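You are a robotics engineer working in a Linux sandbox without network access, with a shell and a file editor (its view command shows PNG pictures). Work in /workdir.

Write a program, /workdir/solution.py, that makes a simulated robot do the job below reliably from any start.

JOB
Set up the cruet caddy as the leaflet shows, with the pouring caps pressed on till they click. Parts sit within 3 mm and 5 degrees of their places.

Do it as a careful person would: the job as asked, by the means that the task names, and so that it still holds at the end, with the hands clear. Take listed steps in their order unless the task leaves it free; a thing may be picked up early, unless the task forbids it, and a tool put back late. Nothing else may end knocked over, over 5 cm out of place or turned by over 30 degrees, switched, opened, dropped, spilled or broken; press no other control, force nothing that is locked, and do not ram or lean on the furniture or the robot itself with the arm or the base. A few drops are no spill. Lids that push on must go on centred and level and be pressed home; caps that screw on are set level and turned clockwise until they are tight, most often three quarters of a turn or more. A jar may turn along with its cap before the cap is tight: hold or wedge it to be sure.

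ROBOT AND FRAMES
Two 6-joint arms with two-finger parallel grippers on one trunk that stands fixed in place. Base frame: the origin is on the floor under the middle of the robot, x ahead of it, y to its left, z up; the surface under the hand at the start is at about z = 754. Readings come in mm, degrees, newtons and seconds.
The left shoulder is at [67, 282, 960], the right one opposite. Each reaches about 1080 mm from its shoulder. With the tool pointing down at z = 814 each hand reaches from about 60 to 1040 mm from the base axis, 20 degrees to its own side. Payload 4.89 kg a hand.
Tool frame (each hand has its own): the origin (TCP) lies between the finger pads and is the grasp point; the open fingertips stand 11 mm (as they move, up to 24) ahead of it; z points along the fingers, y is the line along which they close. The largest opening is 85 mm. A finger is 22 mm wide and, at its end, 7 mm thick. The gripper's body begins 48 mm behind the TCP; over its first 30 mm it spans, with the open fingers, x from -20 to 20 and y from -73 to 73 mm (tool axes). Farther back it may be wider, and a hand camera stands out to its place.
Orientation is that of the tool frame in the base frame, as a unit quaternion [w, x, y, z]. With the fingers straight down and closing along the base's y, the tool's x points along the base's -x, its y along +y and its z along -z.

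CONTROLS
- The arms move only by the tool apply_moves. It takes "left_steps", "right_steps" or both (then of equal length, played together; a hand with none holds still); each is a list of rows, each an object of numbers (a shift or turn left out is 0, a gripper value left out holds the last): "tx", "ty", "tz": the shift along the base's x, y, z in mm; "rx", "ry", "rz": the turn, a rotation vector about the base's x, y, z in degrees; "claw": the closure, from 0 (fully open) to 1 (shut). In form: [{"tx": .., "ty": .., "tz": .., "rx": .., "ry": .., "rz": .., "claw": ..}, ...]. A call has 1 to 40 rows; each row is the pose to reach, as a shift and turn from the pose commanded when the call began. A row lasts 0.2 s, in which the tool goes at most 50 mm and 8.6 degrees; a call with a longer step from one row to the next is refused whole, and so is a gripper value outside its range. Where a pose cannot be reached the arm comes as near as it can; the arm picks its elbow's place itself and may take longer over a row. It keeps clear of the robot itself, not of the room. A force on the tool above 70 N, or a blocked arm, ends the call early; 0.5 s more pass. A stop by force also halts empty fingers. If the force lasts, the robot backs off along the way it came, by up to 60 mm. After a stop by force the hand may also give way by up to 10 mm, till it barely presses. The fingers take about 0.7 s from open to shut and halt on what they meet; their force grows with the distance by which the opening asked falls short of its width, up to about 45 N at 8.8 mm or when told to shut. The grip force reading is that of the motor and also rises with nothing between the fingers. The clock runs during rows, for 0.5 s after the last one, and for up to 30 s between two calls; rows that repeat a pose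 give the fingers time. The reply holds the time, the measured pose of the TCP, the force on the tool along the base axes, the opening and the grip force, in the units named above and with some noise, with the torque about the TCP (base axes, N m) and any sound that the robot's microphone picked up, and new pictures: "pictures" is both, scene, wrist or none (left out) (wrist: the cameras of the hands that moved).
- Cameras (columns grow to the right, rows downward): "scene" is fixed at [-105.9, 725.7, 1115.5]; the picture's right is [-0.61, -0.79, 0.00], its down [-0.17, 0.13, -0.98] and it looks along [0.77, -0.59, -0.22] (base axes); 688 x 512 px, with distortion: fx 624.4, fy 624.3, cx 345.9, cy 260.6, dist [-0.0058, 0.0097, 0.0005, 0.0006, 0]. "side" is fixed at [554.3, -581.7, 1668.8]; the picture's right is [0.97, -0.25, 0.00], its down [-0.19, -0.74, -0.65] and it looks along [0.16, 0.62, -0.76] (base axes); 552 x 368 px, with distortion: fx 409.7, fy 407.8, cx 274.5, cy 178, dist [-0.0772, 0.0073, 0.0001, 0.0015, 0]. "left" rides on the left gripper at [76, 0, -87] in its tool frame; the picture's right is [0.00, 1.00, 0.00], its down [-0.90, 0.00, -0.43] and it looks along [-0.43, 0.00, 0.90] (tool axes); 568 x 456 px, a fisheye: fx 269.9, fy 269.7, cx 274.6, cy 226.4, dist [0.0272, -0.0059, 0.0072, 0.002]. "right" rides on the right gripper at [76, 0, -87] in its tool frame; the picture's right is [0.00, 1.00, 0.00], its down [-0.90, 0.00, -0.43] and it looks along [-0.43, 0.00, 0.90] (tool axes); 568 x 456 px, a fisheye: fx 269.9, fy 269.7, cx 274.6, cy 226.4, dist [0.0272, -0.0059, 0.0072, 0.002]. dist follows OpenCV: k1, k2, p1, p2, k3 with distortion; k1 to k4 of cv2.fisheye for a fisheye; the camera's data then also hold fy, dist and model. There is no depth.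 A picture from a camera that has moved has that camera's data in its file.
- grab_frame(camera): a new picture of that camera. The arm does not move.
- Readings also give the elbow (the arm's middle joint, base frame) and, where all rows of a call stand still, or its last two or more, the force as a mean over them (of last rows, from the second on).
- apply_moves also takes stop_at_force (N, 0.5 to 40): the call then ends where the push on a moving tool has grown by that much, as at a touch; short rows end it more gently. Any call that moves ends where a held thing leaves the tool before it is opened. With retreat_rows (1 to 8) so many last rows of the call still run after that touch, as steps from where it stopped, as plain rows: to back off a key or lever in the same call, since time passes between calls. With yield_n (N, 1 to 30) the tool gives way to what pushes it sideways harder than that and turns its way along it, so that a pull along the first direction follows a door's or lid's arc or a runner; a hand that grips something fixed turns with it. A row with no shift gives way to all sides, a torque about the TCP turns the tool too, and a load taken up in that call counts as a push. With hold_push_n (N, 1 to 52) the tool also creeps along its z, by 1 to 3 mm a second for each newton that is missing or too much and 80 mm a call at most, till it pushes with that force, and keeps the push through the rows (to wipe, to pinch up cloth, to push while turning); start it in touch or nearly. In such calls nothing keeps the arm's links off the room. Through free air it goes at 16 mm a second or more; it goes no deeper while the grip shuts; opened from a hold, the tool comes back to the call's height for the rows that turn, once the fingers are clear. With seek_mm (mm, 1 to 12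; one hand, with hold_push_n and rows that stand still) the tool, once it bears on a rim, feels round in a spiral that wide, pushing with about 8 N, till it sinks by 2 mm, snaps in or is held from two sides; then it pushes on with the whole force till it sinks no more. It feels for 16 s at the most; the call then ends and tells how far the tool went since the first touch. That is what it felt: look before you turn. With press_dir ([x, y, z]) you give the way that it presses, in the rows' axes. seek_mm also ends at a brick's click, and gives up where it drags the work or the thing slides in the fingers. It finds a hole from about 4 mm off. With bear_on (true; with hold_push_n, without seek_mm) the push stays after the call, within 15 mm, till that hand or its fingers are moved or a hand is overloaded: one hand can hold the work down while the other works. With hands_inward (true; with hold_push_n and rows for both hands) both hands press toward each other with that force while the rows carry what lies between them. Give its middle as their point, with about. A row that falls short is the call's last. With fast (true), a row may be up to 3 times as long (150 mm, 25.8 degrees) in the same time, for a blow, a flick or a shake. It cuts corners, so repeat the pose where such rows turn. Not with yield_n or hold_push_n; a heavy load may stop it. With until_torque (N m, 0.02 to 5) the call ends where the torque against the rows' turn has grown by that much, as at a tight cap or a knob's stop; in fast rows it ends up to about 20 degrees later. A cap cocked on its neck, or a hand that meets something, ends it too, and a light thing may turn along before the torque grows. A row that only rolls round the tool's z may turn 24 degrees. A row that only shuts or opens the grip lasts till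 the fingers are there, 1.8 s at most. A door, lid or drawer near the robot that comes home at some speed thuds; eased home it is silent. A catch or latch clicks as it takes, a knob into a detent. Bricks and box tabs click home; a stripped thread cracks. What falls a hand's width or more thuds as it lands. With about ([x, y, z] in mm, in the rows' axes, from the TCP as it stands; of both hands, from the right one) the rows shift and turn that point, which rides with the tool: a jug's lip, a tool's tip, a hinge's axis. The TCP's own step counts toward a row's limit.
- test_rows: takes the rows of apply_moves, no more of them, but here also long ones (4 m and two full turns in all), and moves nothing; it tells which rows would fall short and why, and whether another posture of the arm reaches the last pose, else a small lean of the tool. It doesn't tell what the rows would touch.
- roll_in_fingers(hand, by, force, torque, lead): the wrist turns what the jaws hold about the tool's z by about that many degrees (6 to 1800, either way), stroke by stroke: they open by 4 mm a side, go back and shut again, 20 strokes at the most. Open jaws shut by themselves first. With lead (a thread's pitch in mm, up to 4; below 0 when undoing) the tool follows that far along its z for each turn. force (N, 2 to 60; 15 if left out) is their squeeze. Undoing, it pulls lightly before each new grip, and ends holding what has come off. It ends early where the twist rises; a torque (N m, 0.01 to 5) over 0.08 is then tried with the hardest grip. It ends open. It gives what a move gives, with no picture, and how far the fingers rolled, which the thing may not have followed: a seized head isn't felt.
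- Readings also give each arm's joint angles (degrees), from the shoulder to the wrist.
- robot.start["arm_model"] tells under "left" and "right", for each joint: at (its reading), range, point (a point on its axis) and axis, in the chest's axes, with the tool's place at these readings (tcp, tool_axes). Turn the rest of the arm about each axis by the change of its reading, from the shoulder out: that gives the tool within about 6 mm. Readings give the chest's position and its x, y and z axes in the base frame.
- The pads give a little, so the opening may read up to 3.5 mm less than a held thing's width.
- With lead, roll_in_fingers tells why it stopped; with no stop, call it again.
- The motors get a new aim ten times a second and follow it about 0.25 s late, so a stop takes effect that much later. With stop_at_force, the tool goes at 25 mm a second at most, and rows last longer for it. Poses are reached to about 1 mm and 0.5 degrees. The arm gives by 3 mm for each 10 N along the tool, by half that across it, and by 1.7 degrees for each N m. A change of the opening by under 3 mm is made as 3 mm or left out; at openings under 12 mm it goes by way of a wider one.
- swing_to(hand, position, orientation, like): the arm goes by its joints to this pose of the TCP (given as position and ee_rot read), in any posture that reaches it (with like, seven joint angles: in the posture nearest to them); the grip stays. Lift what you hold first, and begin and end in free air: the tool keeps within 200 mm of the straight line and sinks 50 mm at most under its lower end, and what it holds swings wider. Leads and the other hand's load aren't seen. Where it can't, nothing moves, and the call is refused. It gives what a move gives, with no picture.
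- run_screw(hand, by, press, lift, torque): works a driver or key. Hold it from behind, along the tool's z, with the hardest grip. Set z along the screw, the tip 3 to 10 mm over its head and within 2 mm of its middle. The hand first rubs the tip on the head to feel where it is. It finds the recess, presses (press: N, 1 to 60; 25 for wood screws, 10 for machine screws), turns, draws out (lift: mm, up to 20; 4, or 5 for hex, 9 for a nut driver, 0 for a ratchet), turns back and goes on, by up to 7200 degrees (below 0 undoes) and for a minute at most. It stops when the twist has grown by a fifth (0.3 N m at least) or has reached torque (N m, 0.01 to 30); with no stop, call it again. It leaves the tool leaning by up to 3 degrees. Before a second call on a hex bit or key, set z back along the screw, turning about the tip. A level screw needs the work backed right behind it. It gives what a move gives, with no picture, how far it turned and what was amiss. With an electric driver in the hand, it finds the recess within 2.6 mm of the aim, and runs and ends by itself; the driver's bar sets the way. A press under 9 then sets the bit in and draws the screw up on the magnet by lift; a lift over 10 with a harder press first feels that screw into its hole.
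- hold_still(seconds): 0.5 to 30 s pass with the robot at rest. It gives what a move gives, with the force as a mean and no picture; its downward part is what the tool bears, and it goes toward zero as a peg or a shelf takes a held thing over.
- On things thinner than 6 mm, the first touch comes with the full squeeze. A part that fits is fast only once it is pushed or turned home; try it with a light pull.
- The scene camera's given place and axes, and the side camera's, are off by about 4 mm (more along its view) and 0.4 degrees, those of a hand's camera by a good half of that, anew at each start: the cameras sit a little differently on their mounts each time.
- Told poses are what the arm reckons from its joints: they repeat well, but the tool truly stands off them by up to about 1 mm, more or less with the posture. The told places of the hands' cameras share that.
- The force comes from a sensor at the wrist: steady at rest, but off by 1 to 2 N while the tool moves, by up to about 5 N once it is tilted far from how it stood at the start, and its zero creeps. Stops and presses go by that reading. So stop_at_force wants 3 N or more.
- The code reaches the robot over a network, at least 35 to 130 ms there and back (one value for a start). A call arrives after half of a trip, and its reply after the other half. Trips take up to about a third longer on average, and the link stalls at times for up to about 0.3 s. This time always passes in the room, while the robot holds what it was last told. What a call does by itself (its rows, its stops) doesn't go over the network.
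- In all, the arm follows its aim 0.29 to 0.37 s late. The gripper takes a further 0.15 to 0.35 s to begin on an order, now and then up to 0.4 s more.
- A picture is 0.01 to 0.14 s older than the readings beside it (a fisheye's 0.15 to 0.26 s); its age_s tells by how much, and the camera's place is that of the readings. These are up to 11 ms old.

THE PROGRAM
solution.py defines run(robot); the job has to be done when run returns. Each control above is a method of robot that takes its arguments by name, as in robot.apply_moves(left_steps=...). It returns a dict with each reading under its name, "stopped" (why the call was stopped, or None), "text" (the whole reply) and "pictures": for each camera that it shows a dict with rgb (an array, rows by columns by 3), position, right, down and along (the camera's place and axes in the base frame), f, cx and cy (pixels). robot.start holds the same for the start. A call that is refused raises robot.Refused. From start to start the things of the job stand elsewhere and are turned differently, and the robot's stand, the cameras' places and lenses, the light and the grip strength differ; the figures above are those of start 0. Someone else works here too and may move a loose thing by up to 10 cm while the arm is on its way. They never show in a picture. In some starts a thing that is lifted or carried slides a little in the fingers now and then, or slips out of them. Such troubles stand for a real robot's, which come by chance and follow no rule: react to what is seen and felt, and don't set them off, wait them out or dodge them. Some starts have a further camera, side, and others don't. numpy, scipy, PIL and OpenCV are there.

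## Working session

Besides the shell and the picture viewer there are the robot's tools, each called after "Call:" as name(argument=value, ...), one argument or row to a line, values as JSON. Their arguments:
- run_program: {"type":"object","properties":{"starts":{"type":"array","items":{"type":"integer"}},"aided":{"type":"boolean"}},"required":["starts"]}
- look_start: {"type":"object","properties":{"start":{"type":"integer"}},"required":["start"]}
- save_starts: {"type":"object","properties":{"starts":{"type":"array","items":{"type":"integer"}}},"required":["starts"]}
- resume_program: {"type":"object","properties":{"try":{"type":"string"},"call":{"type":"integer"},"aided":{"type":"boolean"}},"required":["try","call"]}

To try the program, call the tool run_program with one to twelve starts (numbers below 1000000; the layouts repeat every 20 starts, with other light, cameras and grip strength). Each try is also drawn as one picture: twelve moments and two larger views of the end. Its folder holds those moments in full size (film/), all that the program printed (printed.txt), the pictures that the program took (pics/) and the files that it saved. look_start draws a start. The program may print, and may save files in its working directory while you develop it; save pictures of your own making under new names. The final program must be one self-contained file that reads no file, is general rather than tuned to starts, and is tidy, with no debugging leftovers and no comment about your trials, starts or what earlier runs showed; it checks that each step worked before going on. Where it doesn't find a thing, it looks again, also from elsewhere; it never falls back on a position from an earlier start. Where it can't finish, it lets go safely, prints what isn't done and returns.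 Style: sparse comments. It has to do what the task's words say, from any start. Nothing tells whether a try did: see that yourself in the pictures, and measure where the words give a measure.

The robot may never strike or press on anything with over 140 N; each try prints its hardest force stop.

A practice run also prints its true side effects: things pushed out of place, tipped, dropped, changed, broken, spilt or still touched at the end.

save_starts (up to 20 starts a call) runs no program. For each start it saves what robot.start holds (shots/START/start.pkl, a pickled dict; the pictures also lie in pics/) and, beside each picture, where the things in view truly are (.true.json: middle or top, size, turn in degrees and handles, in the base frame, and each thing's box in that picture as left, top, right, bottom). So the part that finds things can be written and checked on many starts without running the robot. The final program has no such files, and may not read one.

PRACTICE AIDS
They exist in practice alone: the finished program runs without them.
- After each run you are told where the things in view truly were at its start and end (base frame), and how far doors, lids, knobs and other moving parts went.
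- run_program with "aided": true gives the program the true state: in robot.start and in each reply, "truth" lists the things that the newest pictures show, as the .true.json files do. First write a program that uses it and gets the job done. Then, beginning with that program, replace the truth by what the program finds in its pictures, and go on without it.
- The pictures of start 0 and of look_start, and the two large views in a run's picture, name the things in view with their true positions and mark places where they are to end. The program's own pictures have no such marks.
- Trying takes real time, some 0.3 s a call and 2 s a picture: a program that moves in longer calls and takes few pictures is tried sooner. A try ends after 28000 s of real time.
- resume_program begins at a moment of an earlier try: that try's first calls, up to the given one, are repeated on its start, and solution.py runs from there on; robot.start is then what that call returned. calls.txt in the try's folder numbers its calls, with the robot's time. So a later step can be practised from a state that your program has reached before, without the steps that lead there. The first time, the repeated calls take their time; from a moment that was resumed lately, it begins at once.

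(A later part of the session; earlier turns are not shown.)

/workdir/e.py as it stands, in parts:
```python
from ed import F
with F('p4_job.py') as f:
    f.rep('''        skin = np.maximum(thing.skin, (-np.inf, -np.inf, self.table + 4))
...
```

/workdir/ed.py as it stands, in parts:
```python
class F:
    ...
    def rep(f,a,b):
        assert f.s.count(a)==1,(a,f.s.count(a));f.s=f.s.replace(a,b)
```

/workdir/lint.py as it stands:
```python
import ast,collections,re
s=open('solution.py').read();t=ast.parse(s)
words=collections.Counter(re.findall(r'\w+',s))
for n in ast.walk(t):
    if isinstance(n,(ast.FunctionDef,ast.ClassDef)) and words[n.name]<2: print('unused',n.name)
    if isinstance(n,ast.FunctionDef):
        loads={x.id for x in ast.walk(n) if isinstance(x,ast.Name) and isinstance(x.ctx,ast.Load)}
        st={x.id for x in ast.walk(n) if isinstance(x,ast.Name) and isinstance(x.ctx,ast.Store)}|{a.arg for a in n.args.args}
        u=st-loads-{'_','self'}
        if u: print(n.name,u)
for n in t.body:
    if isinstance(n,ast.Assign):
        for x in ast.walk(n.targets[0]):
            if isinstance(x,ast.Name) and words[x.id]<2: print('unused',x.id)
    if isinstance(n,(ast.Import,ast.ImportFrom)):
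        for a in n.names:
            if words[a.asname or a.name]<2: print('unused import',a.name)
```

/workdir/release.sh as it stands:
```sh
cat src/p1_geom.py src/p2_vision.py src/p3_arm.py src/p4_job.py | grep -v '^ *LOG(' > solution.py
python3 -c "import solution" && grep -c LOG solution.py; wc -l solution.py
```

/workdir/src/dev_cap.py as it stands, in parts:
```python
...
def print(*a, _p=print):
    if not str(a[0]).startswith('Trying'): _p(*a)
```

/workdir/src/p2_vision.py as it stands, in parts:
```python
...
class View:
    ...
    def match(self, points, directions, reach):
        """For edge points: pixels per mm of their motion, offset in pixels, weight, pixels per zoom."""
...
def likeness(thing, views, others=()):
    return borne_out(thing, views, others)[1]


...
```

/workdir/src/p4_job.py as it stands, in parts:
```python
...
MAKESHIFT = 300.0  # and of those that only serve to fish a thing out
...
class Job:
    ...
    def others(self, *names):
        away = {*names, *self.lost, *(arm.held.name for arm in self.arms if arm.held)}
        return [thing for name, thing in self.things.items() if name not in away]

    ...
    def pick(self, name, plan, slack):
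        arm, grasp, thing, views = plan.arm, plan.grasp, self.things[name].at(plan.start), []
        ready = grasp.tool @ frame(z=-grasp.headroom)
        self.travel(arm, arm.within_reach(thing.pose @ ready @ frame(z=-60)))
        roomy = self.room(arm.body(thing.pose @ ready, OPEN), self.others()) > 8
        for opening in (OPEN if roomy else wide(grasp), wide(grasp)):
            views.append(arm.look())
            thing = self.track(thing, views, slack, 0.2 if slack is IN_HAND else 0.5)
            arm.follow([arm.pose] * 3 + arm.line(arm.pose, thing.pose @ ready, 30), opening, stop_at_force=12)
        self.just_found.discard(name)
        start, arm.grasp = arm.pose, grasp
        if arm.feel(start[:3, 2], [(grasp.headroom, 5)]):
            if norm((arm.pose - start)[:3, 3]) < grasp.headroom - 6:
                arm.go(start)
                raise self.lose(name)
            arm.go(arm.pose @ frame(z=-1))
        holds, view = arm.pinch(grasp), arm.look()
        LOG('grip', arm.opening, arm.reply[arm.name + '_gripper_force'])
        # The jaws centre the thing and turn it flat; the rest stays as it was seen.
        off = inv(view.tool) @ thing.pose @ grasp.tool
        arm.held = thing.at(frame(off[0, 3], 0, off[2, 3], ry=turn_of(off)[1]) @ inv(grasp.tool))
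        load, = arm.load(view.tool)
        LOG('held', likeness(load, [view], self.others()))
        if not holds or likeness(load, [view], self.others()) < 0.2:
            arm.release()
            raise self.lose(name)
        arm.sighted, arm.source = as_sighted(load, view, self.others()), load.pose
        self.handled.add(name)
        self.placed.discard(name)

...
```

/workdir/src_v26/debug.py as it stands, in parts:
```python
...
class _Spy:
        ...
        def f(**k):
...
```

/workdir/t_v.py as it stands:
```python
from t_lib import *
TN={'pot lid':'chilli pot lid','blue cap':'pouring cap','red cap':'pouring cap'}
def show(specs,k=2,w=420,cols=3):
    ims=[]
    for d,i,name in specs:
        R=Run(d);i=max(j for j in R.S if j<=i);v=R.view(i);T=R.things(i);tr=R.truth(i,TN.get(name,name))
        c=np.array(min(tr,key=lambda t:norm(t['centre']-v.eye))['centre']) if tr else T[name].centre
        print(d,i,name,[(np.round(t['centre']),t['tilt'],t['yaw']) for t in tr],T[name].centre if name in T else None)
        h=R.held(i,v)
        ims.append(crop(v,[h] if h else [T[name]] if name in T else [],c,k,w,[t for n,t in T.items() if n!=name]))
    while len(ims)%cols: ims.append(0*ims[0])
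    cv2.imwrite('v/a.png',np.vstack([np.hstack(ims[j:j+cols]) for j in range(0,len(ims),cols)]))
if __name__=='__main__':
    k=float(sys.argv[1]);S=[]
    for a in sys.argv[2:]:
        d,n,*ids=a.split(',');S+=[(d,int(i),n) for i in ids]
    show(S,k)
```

```bash
cd /workdir && cat src/p3_arm.py; cat src/debug.py
```

```text
# ---------------------------------------------------------------- arms

DOWN = frame(ry=180)
OPEN = 85.0
FIRM, GENTLE = 10.0, 3.2  # how far under a thing's width the jaws are told to shut
FULL_SPAN = 803.0
BALL = unit(np.array([step for step in itertools.product((-1, 0, 1), repeat=3) if any(step)], float))


class Trouble(Exception):
    """A step did not go as it should."""


def between(a, b, part, spin=None):
    """A pose on the way from a to b, turning about the vertical by spin."""
    change = b @ inv(a)
    spin = yaw_of(change) if spin is None else spin
    lean = turn_of(frame(rz=-spin) @ change)
    pose = frame(rz=spin * part) @ frame(0, 0, 0, *(lean * part)) @ a
    pose[:3, 3] = a[:3, 3] + (b[:3, 3] - a[:3, 3]) * part
    return pose


def wide(grasp):
    return min(OPEN, grasp.width + (9 if grasp.cost == MAKESHIFT else 16))


def loose(grasp):
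    return min(OPEN, max(13, grasp.width + 8))


class Arm:
    def __init__(self, robot, name):
        self.robot, self.name, self.side = robot, name, 1 if name == "left" else -1
        self.reply = robot.start
        self.shoulder = np.add(robot.start["chest position"], robot.start["arm_model"][name]["point"][0])
        self.camera = Camera()
        self.held = None  # a Thing with its pose in the tool frame
        self.sighted = None  # its shape as the hand's camera saw it when it was taken
        self.source = None  # the pose from which it was taken
        self.grasp = None
        self.clicked = False

    @property
    def pose(self):
        w, x, y, z = self.reply[f"{self.name}_ee_rot"]
        return frame(*self.reply[f"{self.name}_position"], *Rotation.from_quat([x, y, z, w]).as_rotvec(degrees=True))

    @property
    def opening(self):
        return self.reply[f"{self.name}_grip_width"]

    @property
    def force(self):
        return np.array(self.reply.get(f"{self.name}_mean force") or self.reply[f"{self.name}_contact_force"])

    @property
    def grip_force(self):
        return self.reply[f"{self.name}_gripper_force"]

    @property
    def holds(self):
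        width = self.grasp.width
        return self.grip_force > 1 and -min(4, width / 2) < self.opening - width < 3

    @property
    def hand(self):
        return Thing("other hand", hand_shape(round(self.opening), 2.5), pose=self.pose)

    def check_load(self):
        if not self.holds:
            raise Trouble(f"the {self.held.name} has slipped out")

    def load(self, tool):
        return [self.held.at(tool @ self.held.pose)] if self.held else []

    def posture(self, tool):
        """The span from shoulder to wrist, the bearing of the arm and the roll of the last joint."""
        wrist = tool[:3, 3] - 242 * tool[:3, 2] - self.shoulder
        bearing = np.arctan2(wrist[1], wrist[0]) + self.side * np.arcsin(min(1, 134 / norm(wrist[:2])))
        ahead = np.array([np.cos(bearing), np.sin(bearing), 0])
        link = np.cross(tool[:3, 2], np.cross(UP, ahead))
        joint = wrist - 100 * unit(link)
        roll = np.arctan2(-link @ tool[:3, 1], -link @ tool[:3, 0]) if norm(link) > 0.4 else np.pi
        return np.hypot(joint @ ahead, joint[2]), np.degrees(bearing), np.degrees(roll)

    def reaches(self, tool):
        span, _, roll = self.posture(tool)
        return 210 < span <= FULL_SPAN and abs(roll) < 166

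    def within_reach(self, tool):
        inward = unit((self.shoulder - tool[:3, 3]) * (1, 1, 0))
        for _ in range(150):
            if self.posture(tool)[0] <= FULL_SPAN:
                break
            tool = moved(tool, 3 * inward)
        return tool

    def body(self, tool, opening):
        """Points on the hand and the wrist."""
        bearing = np.radians(self.posture(tool)[1])
        aside = np.array([-np.sin(bearing), np.cos(bearing), 0])
        wrist = tool[:3, 3] - 242 * tool[:3, 2]
        joint = wrist - 100 * unit(np.cross(tool[:3, 2], aside))
        balls = np.array([wrist, joint, joint + 67 * self.side * aside, joint + 134 * self.side * aside])
        return np.vstack([apply(tool, hand_shape(round(opening)).skin), *(balls[:, None] + 65 * BALL)])

    def line(self, start, end, step=44.0, turn=7.6):
        """Poses from start to end, easing in and out, turning the way that the last joint allows."""
        (_, bearing, roll), (_, new_bearing, new_roll) = self.posture(start), self.posture(end)
        spin = yaw_of(end @ inv(start))
        spin += 360 * round((new_roll - roll + new_bearing - bearing - spin) / 360)
        sweep = np.hypot(spin, norm(turn_of(frame(rz=-spin) @ end @ inv(start))))
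        count = int(max(norm(end[:3, 3] - start[:3, 3]) / step, sweep / turn)) + 3
        for rows in (count, 2 * count):
            speeds = np.minimum(np.minimum(np.arange(rows) + 1, rows - np.arange(rows)), 3)
            poses = [between(start, end, part, spin) for part in np.cumsum(speeds) / speeds.sum()]
            if all(self.posture(pose)[0] < FULL_SPAN + 6 for pose in poses):
                return poses
        return [self.within_reach(pose) for pose in poses]

    def drive(self, poses, opening=None, **options):
        """Runs through the poses; tells whether it got to the end."""
        base = self.pose
        for done in range(0, len(poses), 40):
            rows = []
            for pose in poses[done:done + 40]:
                values = np.r_[pose[:3, 3] - base[:3, 3], turn_of(pose @ inv(base))]
                rows.append(dict(zip(("tx", "ty", "tz", "rx", "ry", "rz"), values.tolist())))
                if opening is not None:
                    rows[-1]["claw"] = float(np.clip(1 - opening / OPEN, 0, 1))
            try:
                self.reply = self.robot.apply_moves(**{f"{self.name}_steps": rows}, **options)
            except self.robot.Refused as refusal:
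                raise Trouble(f"a move was refused: {refusal}") from None
            self.clicked |= any(sound in str(self.reply.get("heard")) for sound in ("snap", "click"))
            if self.reply["stopped"]:
                return False
            base = pose
        return True

    def follow(self, poses, opening=None, **options):
        if not self.drive(poses, opening, **options) or norm(self.pose[:3, 3] - poses[-1][:3, 3]) > 12:
            raise Trouble(f"the {self.name} arm fell short: {self.reply['stopped']}")

    def go(self, end, step=30.0):
        self.follow(self.line(self.pose, end, step))

    def lift(self, by, step=12.0):
        self.go(self.within_reach(raised(self.pose, by)), step)

    def feel(self, direction, legs, force=6):
        """Moves by legs of (distance, mm a row) until something pushes back; tells whether it did."""
        ways = [0.0]
        for way, step in legs:
            if way > ways[-1]:
                ways += list(np.linspace(ways[-1], way, 2 + int((way - ways[-1]) / step))[1:])
        return not self.drive([moved(self.pose, way * direction) for way in ways[1:]], stop_at_force=force)

    def grip(self, opening):
        self.drive([self.pose] * 4, opening)

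    def pinch(self, grasp):
        """Shuts on the grasp no harder than it allows; tells whether the jaws hold something that wide."""
        self.grasp, opening = grasp, grasp.width
        # Jaws that run into card dent it, so they first shut only till they touch.
        while grasp.squeeze == GENTLE and opening > grasp.width - 4:
            opening -= 1
            self.grip(wide(grasp))
            self.grip(opening)
            if self.grip_force > 0.25:
                break
        self.grip(opening - grasp.squeeze)
        return self.holds

    def release(self):
        self.held = None
        self.grip(max(loose(self.grasp), self.opening + 8))
        self.go(self.within_reach(self.pose @ frame(z=-self.grasp.headroom)), 12)

    def look(self):
        self.drive([self.pose], pictures="wrist")
        return View(self.camera, self.reply["pictures"][self.name], self.pose, self.opening, self.load(self.pose))


import pickle, traceback, time as _time
_LINES = []
_REC = []
def _fmt(a):
    if isinstance(a, np.ndarray) and a.shape == (4, 4):
        return '<' + ' '.join('%.2f' % v for v in a[:3, 3]) + ' | ' + ' '.join('%.2f' % v for v in turn_of(a)) + '>'
    if isinstance(a, (np.ndarray, tuple, list)):
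        return '(' + ' '.join(_fmt(v) for v in a) + ')'
    if isinstance(a, (float, np.floating)):
        return '%.2f' % a
    return str(a)
def LOG(*a):
    _LINES.append('[%d] ' % len(_REC) + ' '.join(_fmt(v) for v in a))
class _Spy:
    def __init__(s, r):
        s._r = r; s.start = r.start; s.Refused = r.Refused
    def __getattr__(s, n):
        def f(**k):
            r = getattr(s._r, n)(**k)
            c = dict(r)
            if c.get('pictures'):
                c['pictures'] = {h: dict(p, rgb=cv2.imencode('.png', np.asarray(p['rgb']))[1]) for h, p in r['pictures'].items()}
            _REC.append((n, k, c))
            if c.get('pictures'):
                _STATE[len(_REC)] = ([_pack(t) for t in _JOB[0].others()], {a.name: a.held and _pack(a.held) for a in _JOB[0].arms})
            x = {a: b for a, b in r.items() if b and a not in ('pictures', 'text', 'truth', 'time', 'stops so far') and not a.startswith(('left', 'right', 'chest', 'stopped '))}
            if 'stopped' in x: x['stopped'] = x['stopped'][:75]
            if x: LOG('  *', x)
            return r
        return f
_run, _init, _JOB, _STATE = run, Job.__init__, [], {}
_NM = {id(v): k for k, v in list(globals().items()) if isinstance(v, Shape)}
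_pack = lambda t: (t.name, _NM.get(id(t.shape)), t.colour, t.pose)
Job.__init__ = lambda s, r: _JOB.insert(0, s) or _init(s, r)
def run(robot):
    t0 = _time.process_time()
    try:
        _run(_Spy(robot))
    except Exception:
        LOG(traceback.format_exc()); print(traceback.format_exc()[-600:])
    LOG('cpu', _time.process_time() - t0)
    open('log.txt', 'w').write('\n'.join(_LINES) + '\n')
    pickle.dump((robot.start, _REC), open('rec.pkl', 'wb'))
    pickle.dump((_STATE, {a.name: (a.camera.fix, a.camera.zoom, a.camera.mounts) for a in _JOB[0].arms}, _JOB[0].table), open('state.pkl', 'wb'))
```

```bash
cd /workdir && python3 t_v.py 2 "030_start185,blue cap,262,264,268,392,394,398"
```

```text
030_start185 262 blue cap [(array([ 733., -108.,  755.]), 0, -113.0), (array([654.,  85., 763.]), 0, 127.0)] [652.85  84.62 761.69]
030_start185 264 blue cap [(array([ 733., -108.,  755.]), 0, -113.0), (array([654.,  85., 763.]), 0, 127.0)] [652.35  85.5  761.12]
030_start185 268 blue cap [(array([ 733., -108.,  755.]), 0, -113.0), (array([654.,  85., 763.]), 0, 126.0)] [652.33  85.41 761.08]
030_start185 392 blue cap [(array([ 733., -108.,  755.]), 0, -113.0), (array([665.,  93., 763.]), 0, 126.0)] [664.79  92.51 762.14]
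030_start185 394 blue cap [(array([ 733., -108.,  755.]), 0, -113.0), (array([665.,  93., 763.]), 0, 126.0)] [665.68  93.17 760.92]
030_start185 398 blue cap [(array([ 733., -108.,  755.]), 0, -113.0), (array([665.,  93., 764.]), 2, 129.0)] [665.95  92.95 761.81]
```

View /workdir/v/a.png

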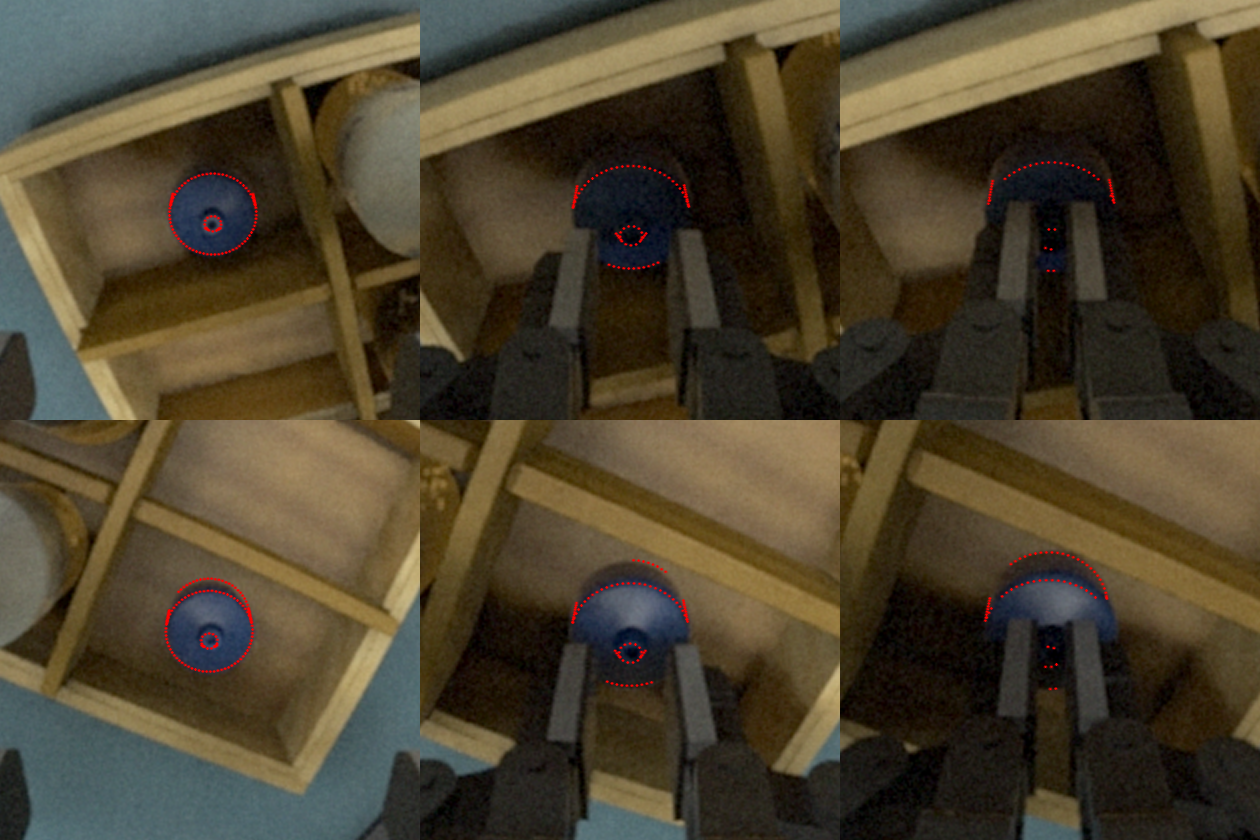

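```bash
cd /workdir && cp -r src src_v30 && python3 - <<'E'
from ed import F
with F('p4_job.py') as f:
    f.rep("""        if not holds or likeness(load, [view], self.others()) < 0.2:
""","""        if not holds or grasp.cost < MAKESHIFT and likeness(load, [view], self.others()) < 0.2:
""")
E
cat runs/030_*/log.txt | grep "height" | python3 -c "
import sys,re,collections
d=collections.defaultdict(list)
for l in sys.stdin:
    m=re.match(r'\[\d+\] height ([a-z ]+) ([\d.]+) \((.*)\)',l)
    d[m[1]].append(round(float(m[2])-max(map(float,m[3].split())),2))
for k,v in d.items(): print(k,sorted(v))
"; cat src/p1_geom.py
```

```text
long divider [0.05, 0.14, 0.19, 0.2, 0.24, 0.27, 0.35]
short divider [0.19, 0.2, 0.29, 0.3, 0.3, 0.33, 0.45]
number sign [0.26, 0.27, 0.3, 0.32, 0.38, 0.39, 0.42]
vinegar cruet [0.25, 0.27, 0.29, 0.33]
soy cruet [0.25, 0.26, 0.27, 0.28]
blue cap [0.3, 0.34, 0.36, 0.4, 0.4, 0.4]
red cap [0.29, 0.31, 0.32, 0.32, 0.44, 0.44]
chilli pot [0.1, 0.1, 0.11]
wipes carton [0.27, 0.3, 0.34, 0.38, 0.44, 0.53]
pot lid [0.11, 0.13, 0.14, 0.16, 0.24, 0.25]
"""Sets up the cruet caddy: dividers, sign, cruets, caps, pot, wipes and lid.

Every thing has a small solid model. Colour and outline find it in the hand cameras' pictures, an
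edge fit gives its pose, and the same models keep the hands clear. Lengths are in mm, angles in
degrees, poses are 4 x 4 matrices.
"""
import collections
import contextlib
import copy
import functools
import itertools
import operator

import cv2
import numpy as np
from scipy.ndimage import map_coordinates
from scipy.spatial import cKDTree
from scipy.spatial.transform import Rotation

UP = np.array([0.0, 0.0, 1.0])
first = operator.itemgetter(0)


# ---------------------------------------------------------------- frames

def frame(x=0.0, y=0.0, z=0.0, rx=0.0, ry=0.0, rz=0.0):
    pose = np.eye(4)
    pose[:3, :3] = cv2.Rodrigues(np.radians(np.array([rx, ry, rz], float)))[0]
    pose[:3, 3] = x, y, z
    return pose


def inv(pose):
    return np.linalg.inv(pose)


def apply(pose, points):
    return points @ pose[:3, :3].T + pose[:3, 3]


def turn_of(pose):
    return Rotation.from_matrix(pose[:3, :3]).as_rotvec(degrees=True)


def yaw_of(pose):
    return np.degrees(np.arctan2(pose[1, 0] - pose[0, 1], pose[0, 0] + pose[1, 1]))


def heading(vector):
    return np.degrees(np.arctan2(vector[1], vector[0]))


def moved(pose, shift=(0, 0, 0), turn=(0, 0, 0), about=None):
    """The pose turned about a point (its own origin by default) and shifted, in base axes."""
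    about = pose[:3, 3] if about is None else about
    return frame(*(about + shift), *turn) @ frame(*-about) @ pose


def raised(pose, by):
    return frame(z=by) @ pose


def norm(vectors):
    return np.sqrt(np.sum(np.square(vectors), axis=-1))


def unit(vectors):
    return vectors / (norm(vectors)[..., None] + 1e-12)


def angle(a, b):
    return np.degrees(np.arccos(np.clip(unit(a) @ unit(b), -1, 1)))


def wrap(degrees):
    return (degrees + 180) % 360 - 180


def ramp(value, zero, one):
    return np.clip((value - zero) / (one - zero), 0, 1)


def spaced(low, high, step):
    count = max(1, round((high - low) / step))
    return low + (np.arange(count) + 0.5) * (high - low) / count


# ---------------------------------------------------------------- shapes

def box(half_x, half_y, bottom, top, x=0.0, y=0.0):
    return np.array([[x - half_x, y - half_y, bottom], [x + half_x, y + half_y, top]], float)


def carve(block, *holes):
    """What the holes leave of a box, as a list of boxes."""
    pieces = [block]
    for hole in holes:
        kept = []
        for piece in pieces:
            if (piece[0] >= hole[1]).any() or (piece[1] <= hole[0]).any():
                kept.append(piece)
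                continue
            for axis, end in itertools.product((2, 1, 0), (0, 1)):
                if piece[0, axis] < hole[end, axis] < piece[1, axis]:
                    kept.append(piece.copy())
                    kept[-1][1 - end, axis] = piece[end, axis] = hole[end, axis]
        pieces = kept
    return pieces


def box_distance(points, boxes):
    out = np.maximum(boxes[:, 0] - points[:, None], points[:, None] - boxes[:, 1])
    return (norm(np.maximum(out, 0)) + np.minimum(out.max(2), 0)).min(1)


def ray_spans(points, rays, boxes):
    """Where each ray, from 0 to 1, enters and leaves each box."""
    rays = np.where(np.abs(rays) < 1e-9, 1e-9, rays)[:, None]
    a, b = (boxes[:, 0] - points[:, None]) / rays, (boxes[:, 1] - points[:, None]) / rays
    return np.maximum(np.minimum(a, b).max(2), 0), np.minimum(np.maximum(a, b).min(2), 1)


class Shape:
    """Boxes and a turned part, given as (radius, height) pairs. The origin is under its middle."""

    def __init__(self, boxes=(), profile=(), bores=()):
        self.boxes = np.array(boxes, float).reshape(-1, 2, 3)
        self.profile = np.array(profile, float).reshape(-1, 2)
        self.bores = bores
        self.round = not len(boxes)
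        corners = list(self.boxes.reshape(-1, 3))
        corners += [(s * r, s * r, z) for r, z in profile for s in (-1, 1)]
        self.bounds = np.array([np.min(corners, 0), np.max(corners, 0)])
        self.centre = self.bounds.mean(0)
        self.size = self.bounds[1] - self.bounds[0]
        self.radius = norm(self.size) / 2

    def distance(self, points):
        """Distance from the surface, negative inside."""
        out = np.full(len(points), np.inf)
        if len(self.boxes):
            out = box_distance(points, self.boxes)
        if len(self.profile):
            line = np.vstack([(0, self.profile[0, 1]), self.profile, (0, self.profile[-1, 1])])
            spots = np.c_[norm(points[:, :2]), points[:, 2]]
            step, off = np.diff(line, axis=0), spots[:, None] - line[:-1]
            part = np.clip((off * step).sum(2) / norm(step) ** 2, 0, 1)
            gap = norm(off - part[..., None] * step).min(1)
            out = np.minimum(out, np.where(self.in_turned(points), -gap, gap))
        return out

    def in_turned(self, points):
        radii, heights = self.profile.T
        return norm(points[..., :2]) < np.interp(points[..., 2], heights, radii, 0, 0)

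    def hides(self, points, eye):
        hidden = np.zeros(len(points), bool)
        enter, leave = ray_spans(points, eye - points, self.bounds[None])
        near = np.flatnonzero(enter < leave)
        points, rays = points[near], eye - points[near]
        if len(near) and len(self.boxes):
            hidden[near] = np.less(*ray_spans(points, rays, self.boxes)).any(1)
        if len(near) and len(self.profile):
            steps = enter[near] + (leave - enter)[near] * np.linspace(0.1, 0.98, 14) ** 1.5
            hidden[near] |= self.in_turned(points[:, None] + steps[..., None] * rays[:, None]).any(1)
        return hidden

    def creases(self):
        """Rows of point, direction and outward normal along the sharp edges."""
        rows, axes, step = [], np.eye(3), np.clip(self.radius / 25, 1.5, 6)
        for piece, k, i, j in itertools.product(self.boxes, range(3), (0, 1), (0, 1)):
            u, v = axes[k - 2] * (2 * i - 1), axes[k - 1] * (2 * j - 1)
            points = piece[i] * abs(u) + piece[j] * abs(v)
            points = points + np.outer(spaced(*piece[:, k], step), axes[k])
            sides = np.array([u + v, u - v, v - u])
            free = np.array([self.distance(points + 0.1 * side) > 0 for side in sides]).T
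            rows += [(p, axes[k], unit(f @ sides)) for p, f in zip(points, free) if f.sum() % 2]
        normals = np.vstack([(0, -1), self.flank_normals(), (0, 1)])
        rings = [(*p, *unit(a + b)) for p, a, b in zip(self.profile, normals, normals[1:])
                 if a[0] * b[1] - a[1] * b[0] > 0.4]
        rings += [(r, z, 0, np.sign(z - self.centre[2])) for r, z in self.bores]
        for r, z, outward, upward in rings:
            for a in spaced(0, 2 * np.pi, step / r):
                e = np.array([np.cos(a), np.sin(a), 0])
                rows.append((r * e + z * UP, np.cross(UP, e), outward * e + upward * UP))
        return np.array(rows)

    def flank_normals(self):
        return unit(np.diff(self.profile, axis=0))[:, ::-1] * (1, -1)

    def edges(self, eye):
        """The creases and, as the eye sees it, the outline of the turned part."""
        rows = []
        for low, high, (outward, upward) in zip(self.profile, self.profile[1:], self.flank_normals()):
            cosine = (low[0] - upward * (eye[2] - low[1]) / outward) / (norm(eye[:2]) + 1e-9)
            for side in (-1, 1) if abs(cosine) < 1 else ():
                a = np.arctan2(eye[1], eye[0]) + side * np.arccos(cosine)
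                plane = np.array([[np.cos(a), np.sin(a), 0], UP])
                along = unit(high - low)
                rows += [np.array([low + s * along, along, (outward, upward)]) @ plane
                         for s in spaced(0, norm(high - low), 1.5)]
        return np.concatenate([self.creases, np.reshape(rows, (-1, 3, 3))]).transpose(1, 0, 2)

    def skin(self):
        """Points all over the surface."""
        points, step = [], np.clip(self.radius / 8, 4, 10)

        def span(low, high):
            return np.linspace(low, high, 2 + int(norm(np.atleast_1d(high - low)) / step))

        for piece in self.boxes:
            points += list(itertools.product(*(span(*ends) for ends in piece.T)))
        if len(self.profile):
            line = np.vstack([(1, self.profile[0, 1]), self.profile, (1, self.profile[-1, 1])])
            for r, z in np.vstack([span(a, b)[1:] for a, b in zip(line, line[1:])]):
                turns = np.linspace(0, 2 * np.pi, 4 * int(2 + 1.5 * r / step), endpoint=False)
                points += [(r * np.cos(a), r * np.sin(a), z) for a in turns]
        points = np.array(points)
        return points[self.distance(points) > -0.01]


def fingertip(opening):
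    """How far ahead of the TCP the fingers end."""
    return np.sqrt(57.15 ** 2 - (opening / 2 - 6.2) ** 2) - 33.1


@functools.lru_cache(None)
def hand_shape(opening, margin=0.0):
    """The gripper in the tool frame; with a margin, only what its own camera can see of it."""
    half, tip = opening / 2, fingertip(opening)
    boxes = [box(30, 42, -100, -61)]
    for s in (-1, 1):
        boxes += [box(11, 3.7, tip - 38, tip, y=s * (half + 3.7)),
                  box(7, 3.3, tip - 48, tip - 4, y=s * (half + 10.7)),
                  box(19.5, 7, tip - 62, tip - 46, y=s * (half + 7)),
                  box(19.5, 10, -78, tip - 58, y=s * (half * 0.7 + 8)),
                  box(14, 9, -78, tip - 46, y=s * (half + 23)),
                  box(14, 16, -100, tip - 72, y=s * (half * 0.4 + 41))]
    if margin:
        return Shape([piece + [[-margin], [margin]] for piece in boxes])
    return Shape(boxes + [box(34, 16, -125, -82, x=71), box(10, 22, -123, -83, x=-46)],
                 [(40, -195), (40, -100)])


RIM, FLOOR = 46, 8
CADDY = Shape(carve(box(89, 84.5, 0, RIM), box(79, 65, FLOOR, 99, y=-9.5), box(51, 4.5, FLOOR, 99, y=70),
                    box(83, 3.5, FLOOR, 99, y=-9.5), box(3.5, 69, FLOOR, 99, x=-14, y=-9.5)))
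LONG_DIVIDER = Shape(carve(box(82.5, 3, 0, 52), box(3.5, 9, 26, 99, x=-14)))
SHORT_DIVIDER = Shape(carve(box(68.5, 3, 0, 52), box(3.5, 9, -9, 26)))
SIGN = Shape([box(50, 4, 0, 140)])
CRUET = Shape(profile=[(24.3, 0.6), (24.4, 67.3), (12.5, 88), (12.3, 99.8)], bores=[(7.9, 100)])
CAP = Shape(profile=[(16.6, 0), (16.6, 16.7), (5.2, 19), (3, 25.3)], bores=[(13, 0)])
POT = Shape(carve(box(38.5, 25.6, 0.3, 59.9), box(35.4, 22.4, 3.6, 99)))
LID = Shape([box(38.7, 25.7, 7.5, 11), box(34.5, 21.5, 0, 7.5)], [(7.2, 11), (9.2, 16), (10, 24), (9.4, 27.9)])
CARTON = Shape([box(40, 25, 0, 75)])
LEAFLET = Shape([box(210, 1, 0, 297, y=1)])
LEAFLET_LEAN = frame(rx=-27)
EASEL = Shape([box(205, 90, 0, 6, y=103), box(205, 55, 0, 90, y=110), box(205, 22, 0, 180, y=122)])
REST_FLOOR = 8
# Pairs of a lighter and a darker spot that tell top from bottom: hollows and print.
MARKS = {
    CAP: [apply(frame(rz=yaw), np.array([(15, 0, -0.3), (10, 0, -0.3)])) for yaw in range(0, 360, 20)],
    POT: [[(32 * x, 22 * y, z), (35 * x, 18 * y, z)] for x in (-1, 1) for y in (-1, 1) for z in range(20, 58, 3)],
    CARTON: [[(x, y, 6), (x, y, 69)] for x in range(-30, 31, 6) for y in (-25.3, 25.3)],
    SIGN: [[(3 * x, y, z), (x, y, z)] for x in (-10, -8, 8, 10) for y in (-4.3, 4.3) for z in range(78, 132, 2)],
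}


def rest_shape(plate):
    """The base and the rails that hold a plate, in the plate's frame."""
    rails = [box(50, 3, 0, 14, y=s * (plate.size[1] / 2 + 3.6)) for s in (-1, 1)]
    return Shape(rails + [box(60 if plate is SIGN else 95, 30, -REST_FLOOR, -0.5)])


class Thing:
    def __init__(self, name, shape, colour=None, pose=None):
        self.name, self.shape, self.colour, self.pose = name, shape, colour, pose

    def at(self, pose):
        return Thing(self.name, self.shape, self.colour, pose)

    @property
    def centre(self):
        return apply(self.pose, self.shape.centre)

    @property
    def skin(self):
        return apply(self.pose, self.shape.skin)

    def hides(self, points, eye):
        back = inv(self.pose)
        return self.shape.hides(apply(back, points), apply(back, eye))


def clearance(points, things, enough=25.0):
    """The least distance from the points to the things, up to what is enough."""
    low, high = points.min(0), points.max(0)
    for thing in things:
        centre, bounds = thing.centre, thing.shape.bounds
        if norm(np.clip(centre, low, high) - centre) < thing.shape.radius + enough:
            local, reach = apply(inv(thing.pose), points), max(enough, 0)
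            local = local[((local > bounds[0] - reach) & (local < bounds[1] + reach)).all(1)]
            if len(local):
                enough = min(enough, thing.shape.distance(local).min())
    return enough
```

```bash
cd /workdir && sh release.sh; python3 lint.py; awk 'length>120' solution.py; grep -n "#" solution.py | grep -v -- "-----" ; grep -n -E "open\(|pickle|print\(" solution.py; df -h . | tail -1
```

```text
0
1837 solution.py
262:# Pairs of a lighter and a darker spot that tell top from bottom: hollows and print.
499:    if thing.shape is CRUET:  # its glaze mirrors what is close by
652:            contrast = 4 * np.abs(contrast) - 0.22  # either wall of an inner corner may be the darker one
773:FIRM, GENTLE = 10.0, 3.2  # how far under a thing's width the jaws are told to shut
806:        self.held = None  # a Thing with its pose in the tool frame
807:        self.sighted = None  # its shape as the hand's camera saw it when it was taken
808:        self.source = None  # the pose from which it was taken
934:        # Jaws that run into card dent it, so they first shut only till they touch.
963:# In the leaflet's order. A place is in the host's frame; the mouth is the height over it at which
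964:# the part enters, and the play is the room that it has there.
979:SPARE = 15.0  # the cost of the pinches that are meant for things that have fallen over
980:MAKESHIFT = 300.0  # and of those that only serve to fish a thing out
1089:SURE_OF = {"wood": 0.75, "black": 0.5}  # the caddy's grain can pass for a plate
1092:SPREAD = 60  # the opening with which two fingertips slide and tip the sign
1099:        self.table = 754.0  # as the task gives it, until the cameras have measured it
1107:        self.misses = []  # widths and poses of the tool with which a grasp has failed
1123:        # A plate that is down in its slot is held there more closely than it can be measured.
1481:        bearings = axis + np.arange(0, 360, 180 if thing.shape is CRUET else 15)  # sideways, a cruet would roll
1542:        # The jaws centre the thing and turn it flat; the rest stays as it was seen.
1670:            inside = height < min(mouth, RIM - FLOOR) - 19  # it may have slid down in the jaws
1724:                    # Centred in the caddy, the lid draws the pot along.
1824:                print(f"Trying again: {trouble}")
1837:    print(f"Not done: {', '.join(undone)}" if undone else "The caddy is set up.")
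/dev/vda        252G   11G   71G  13% /
```

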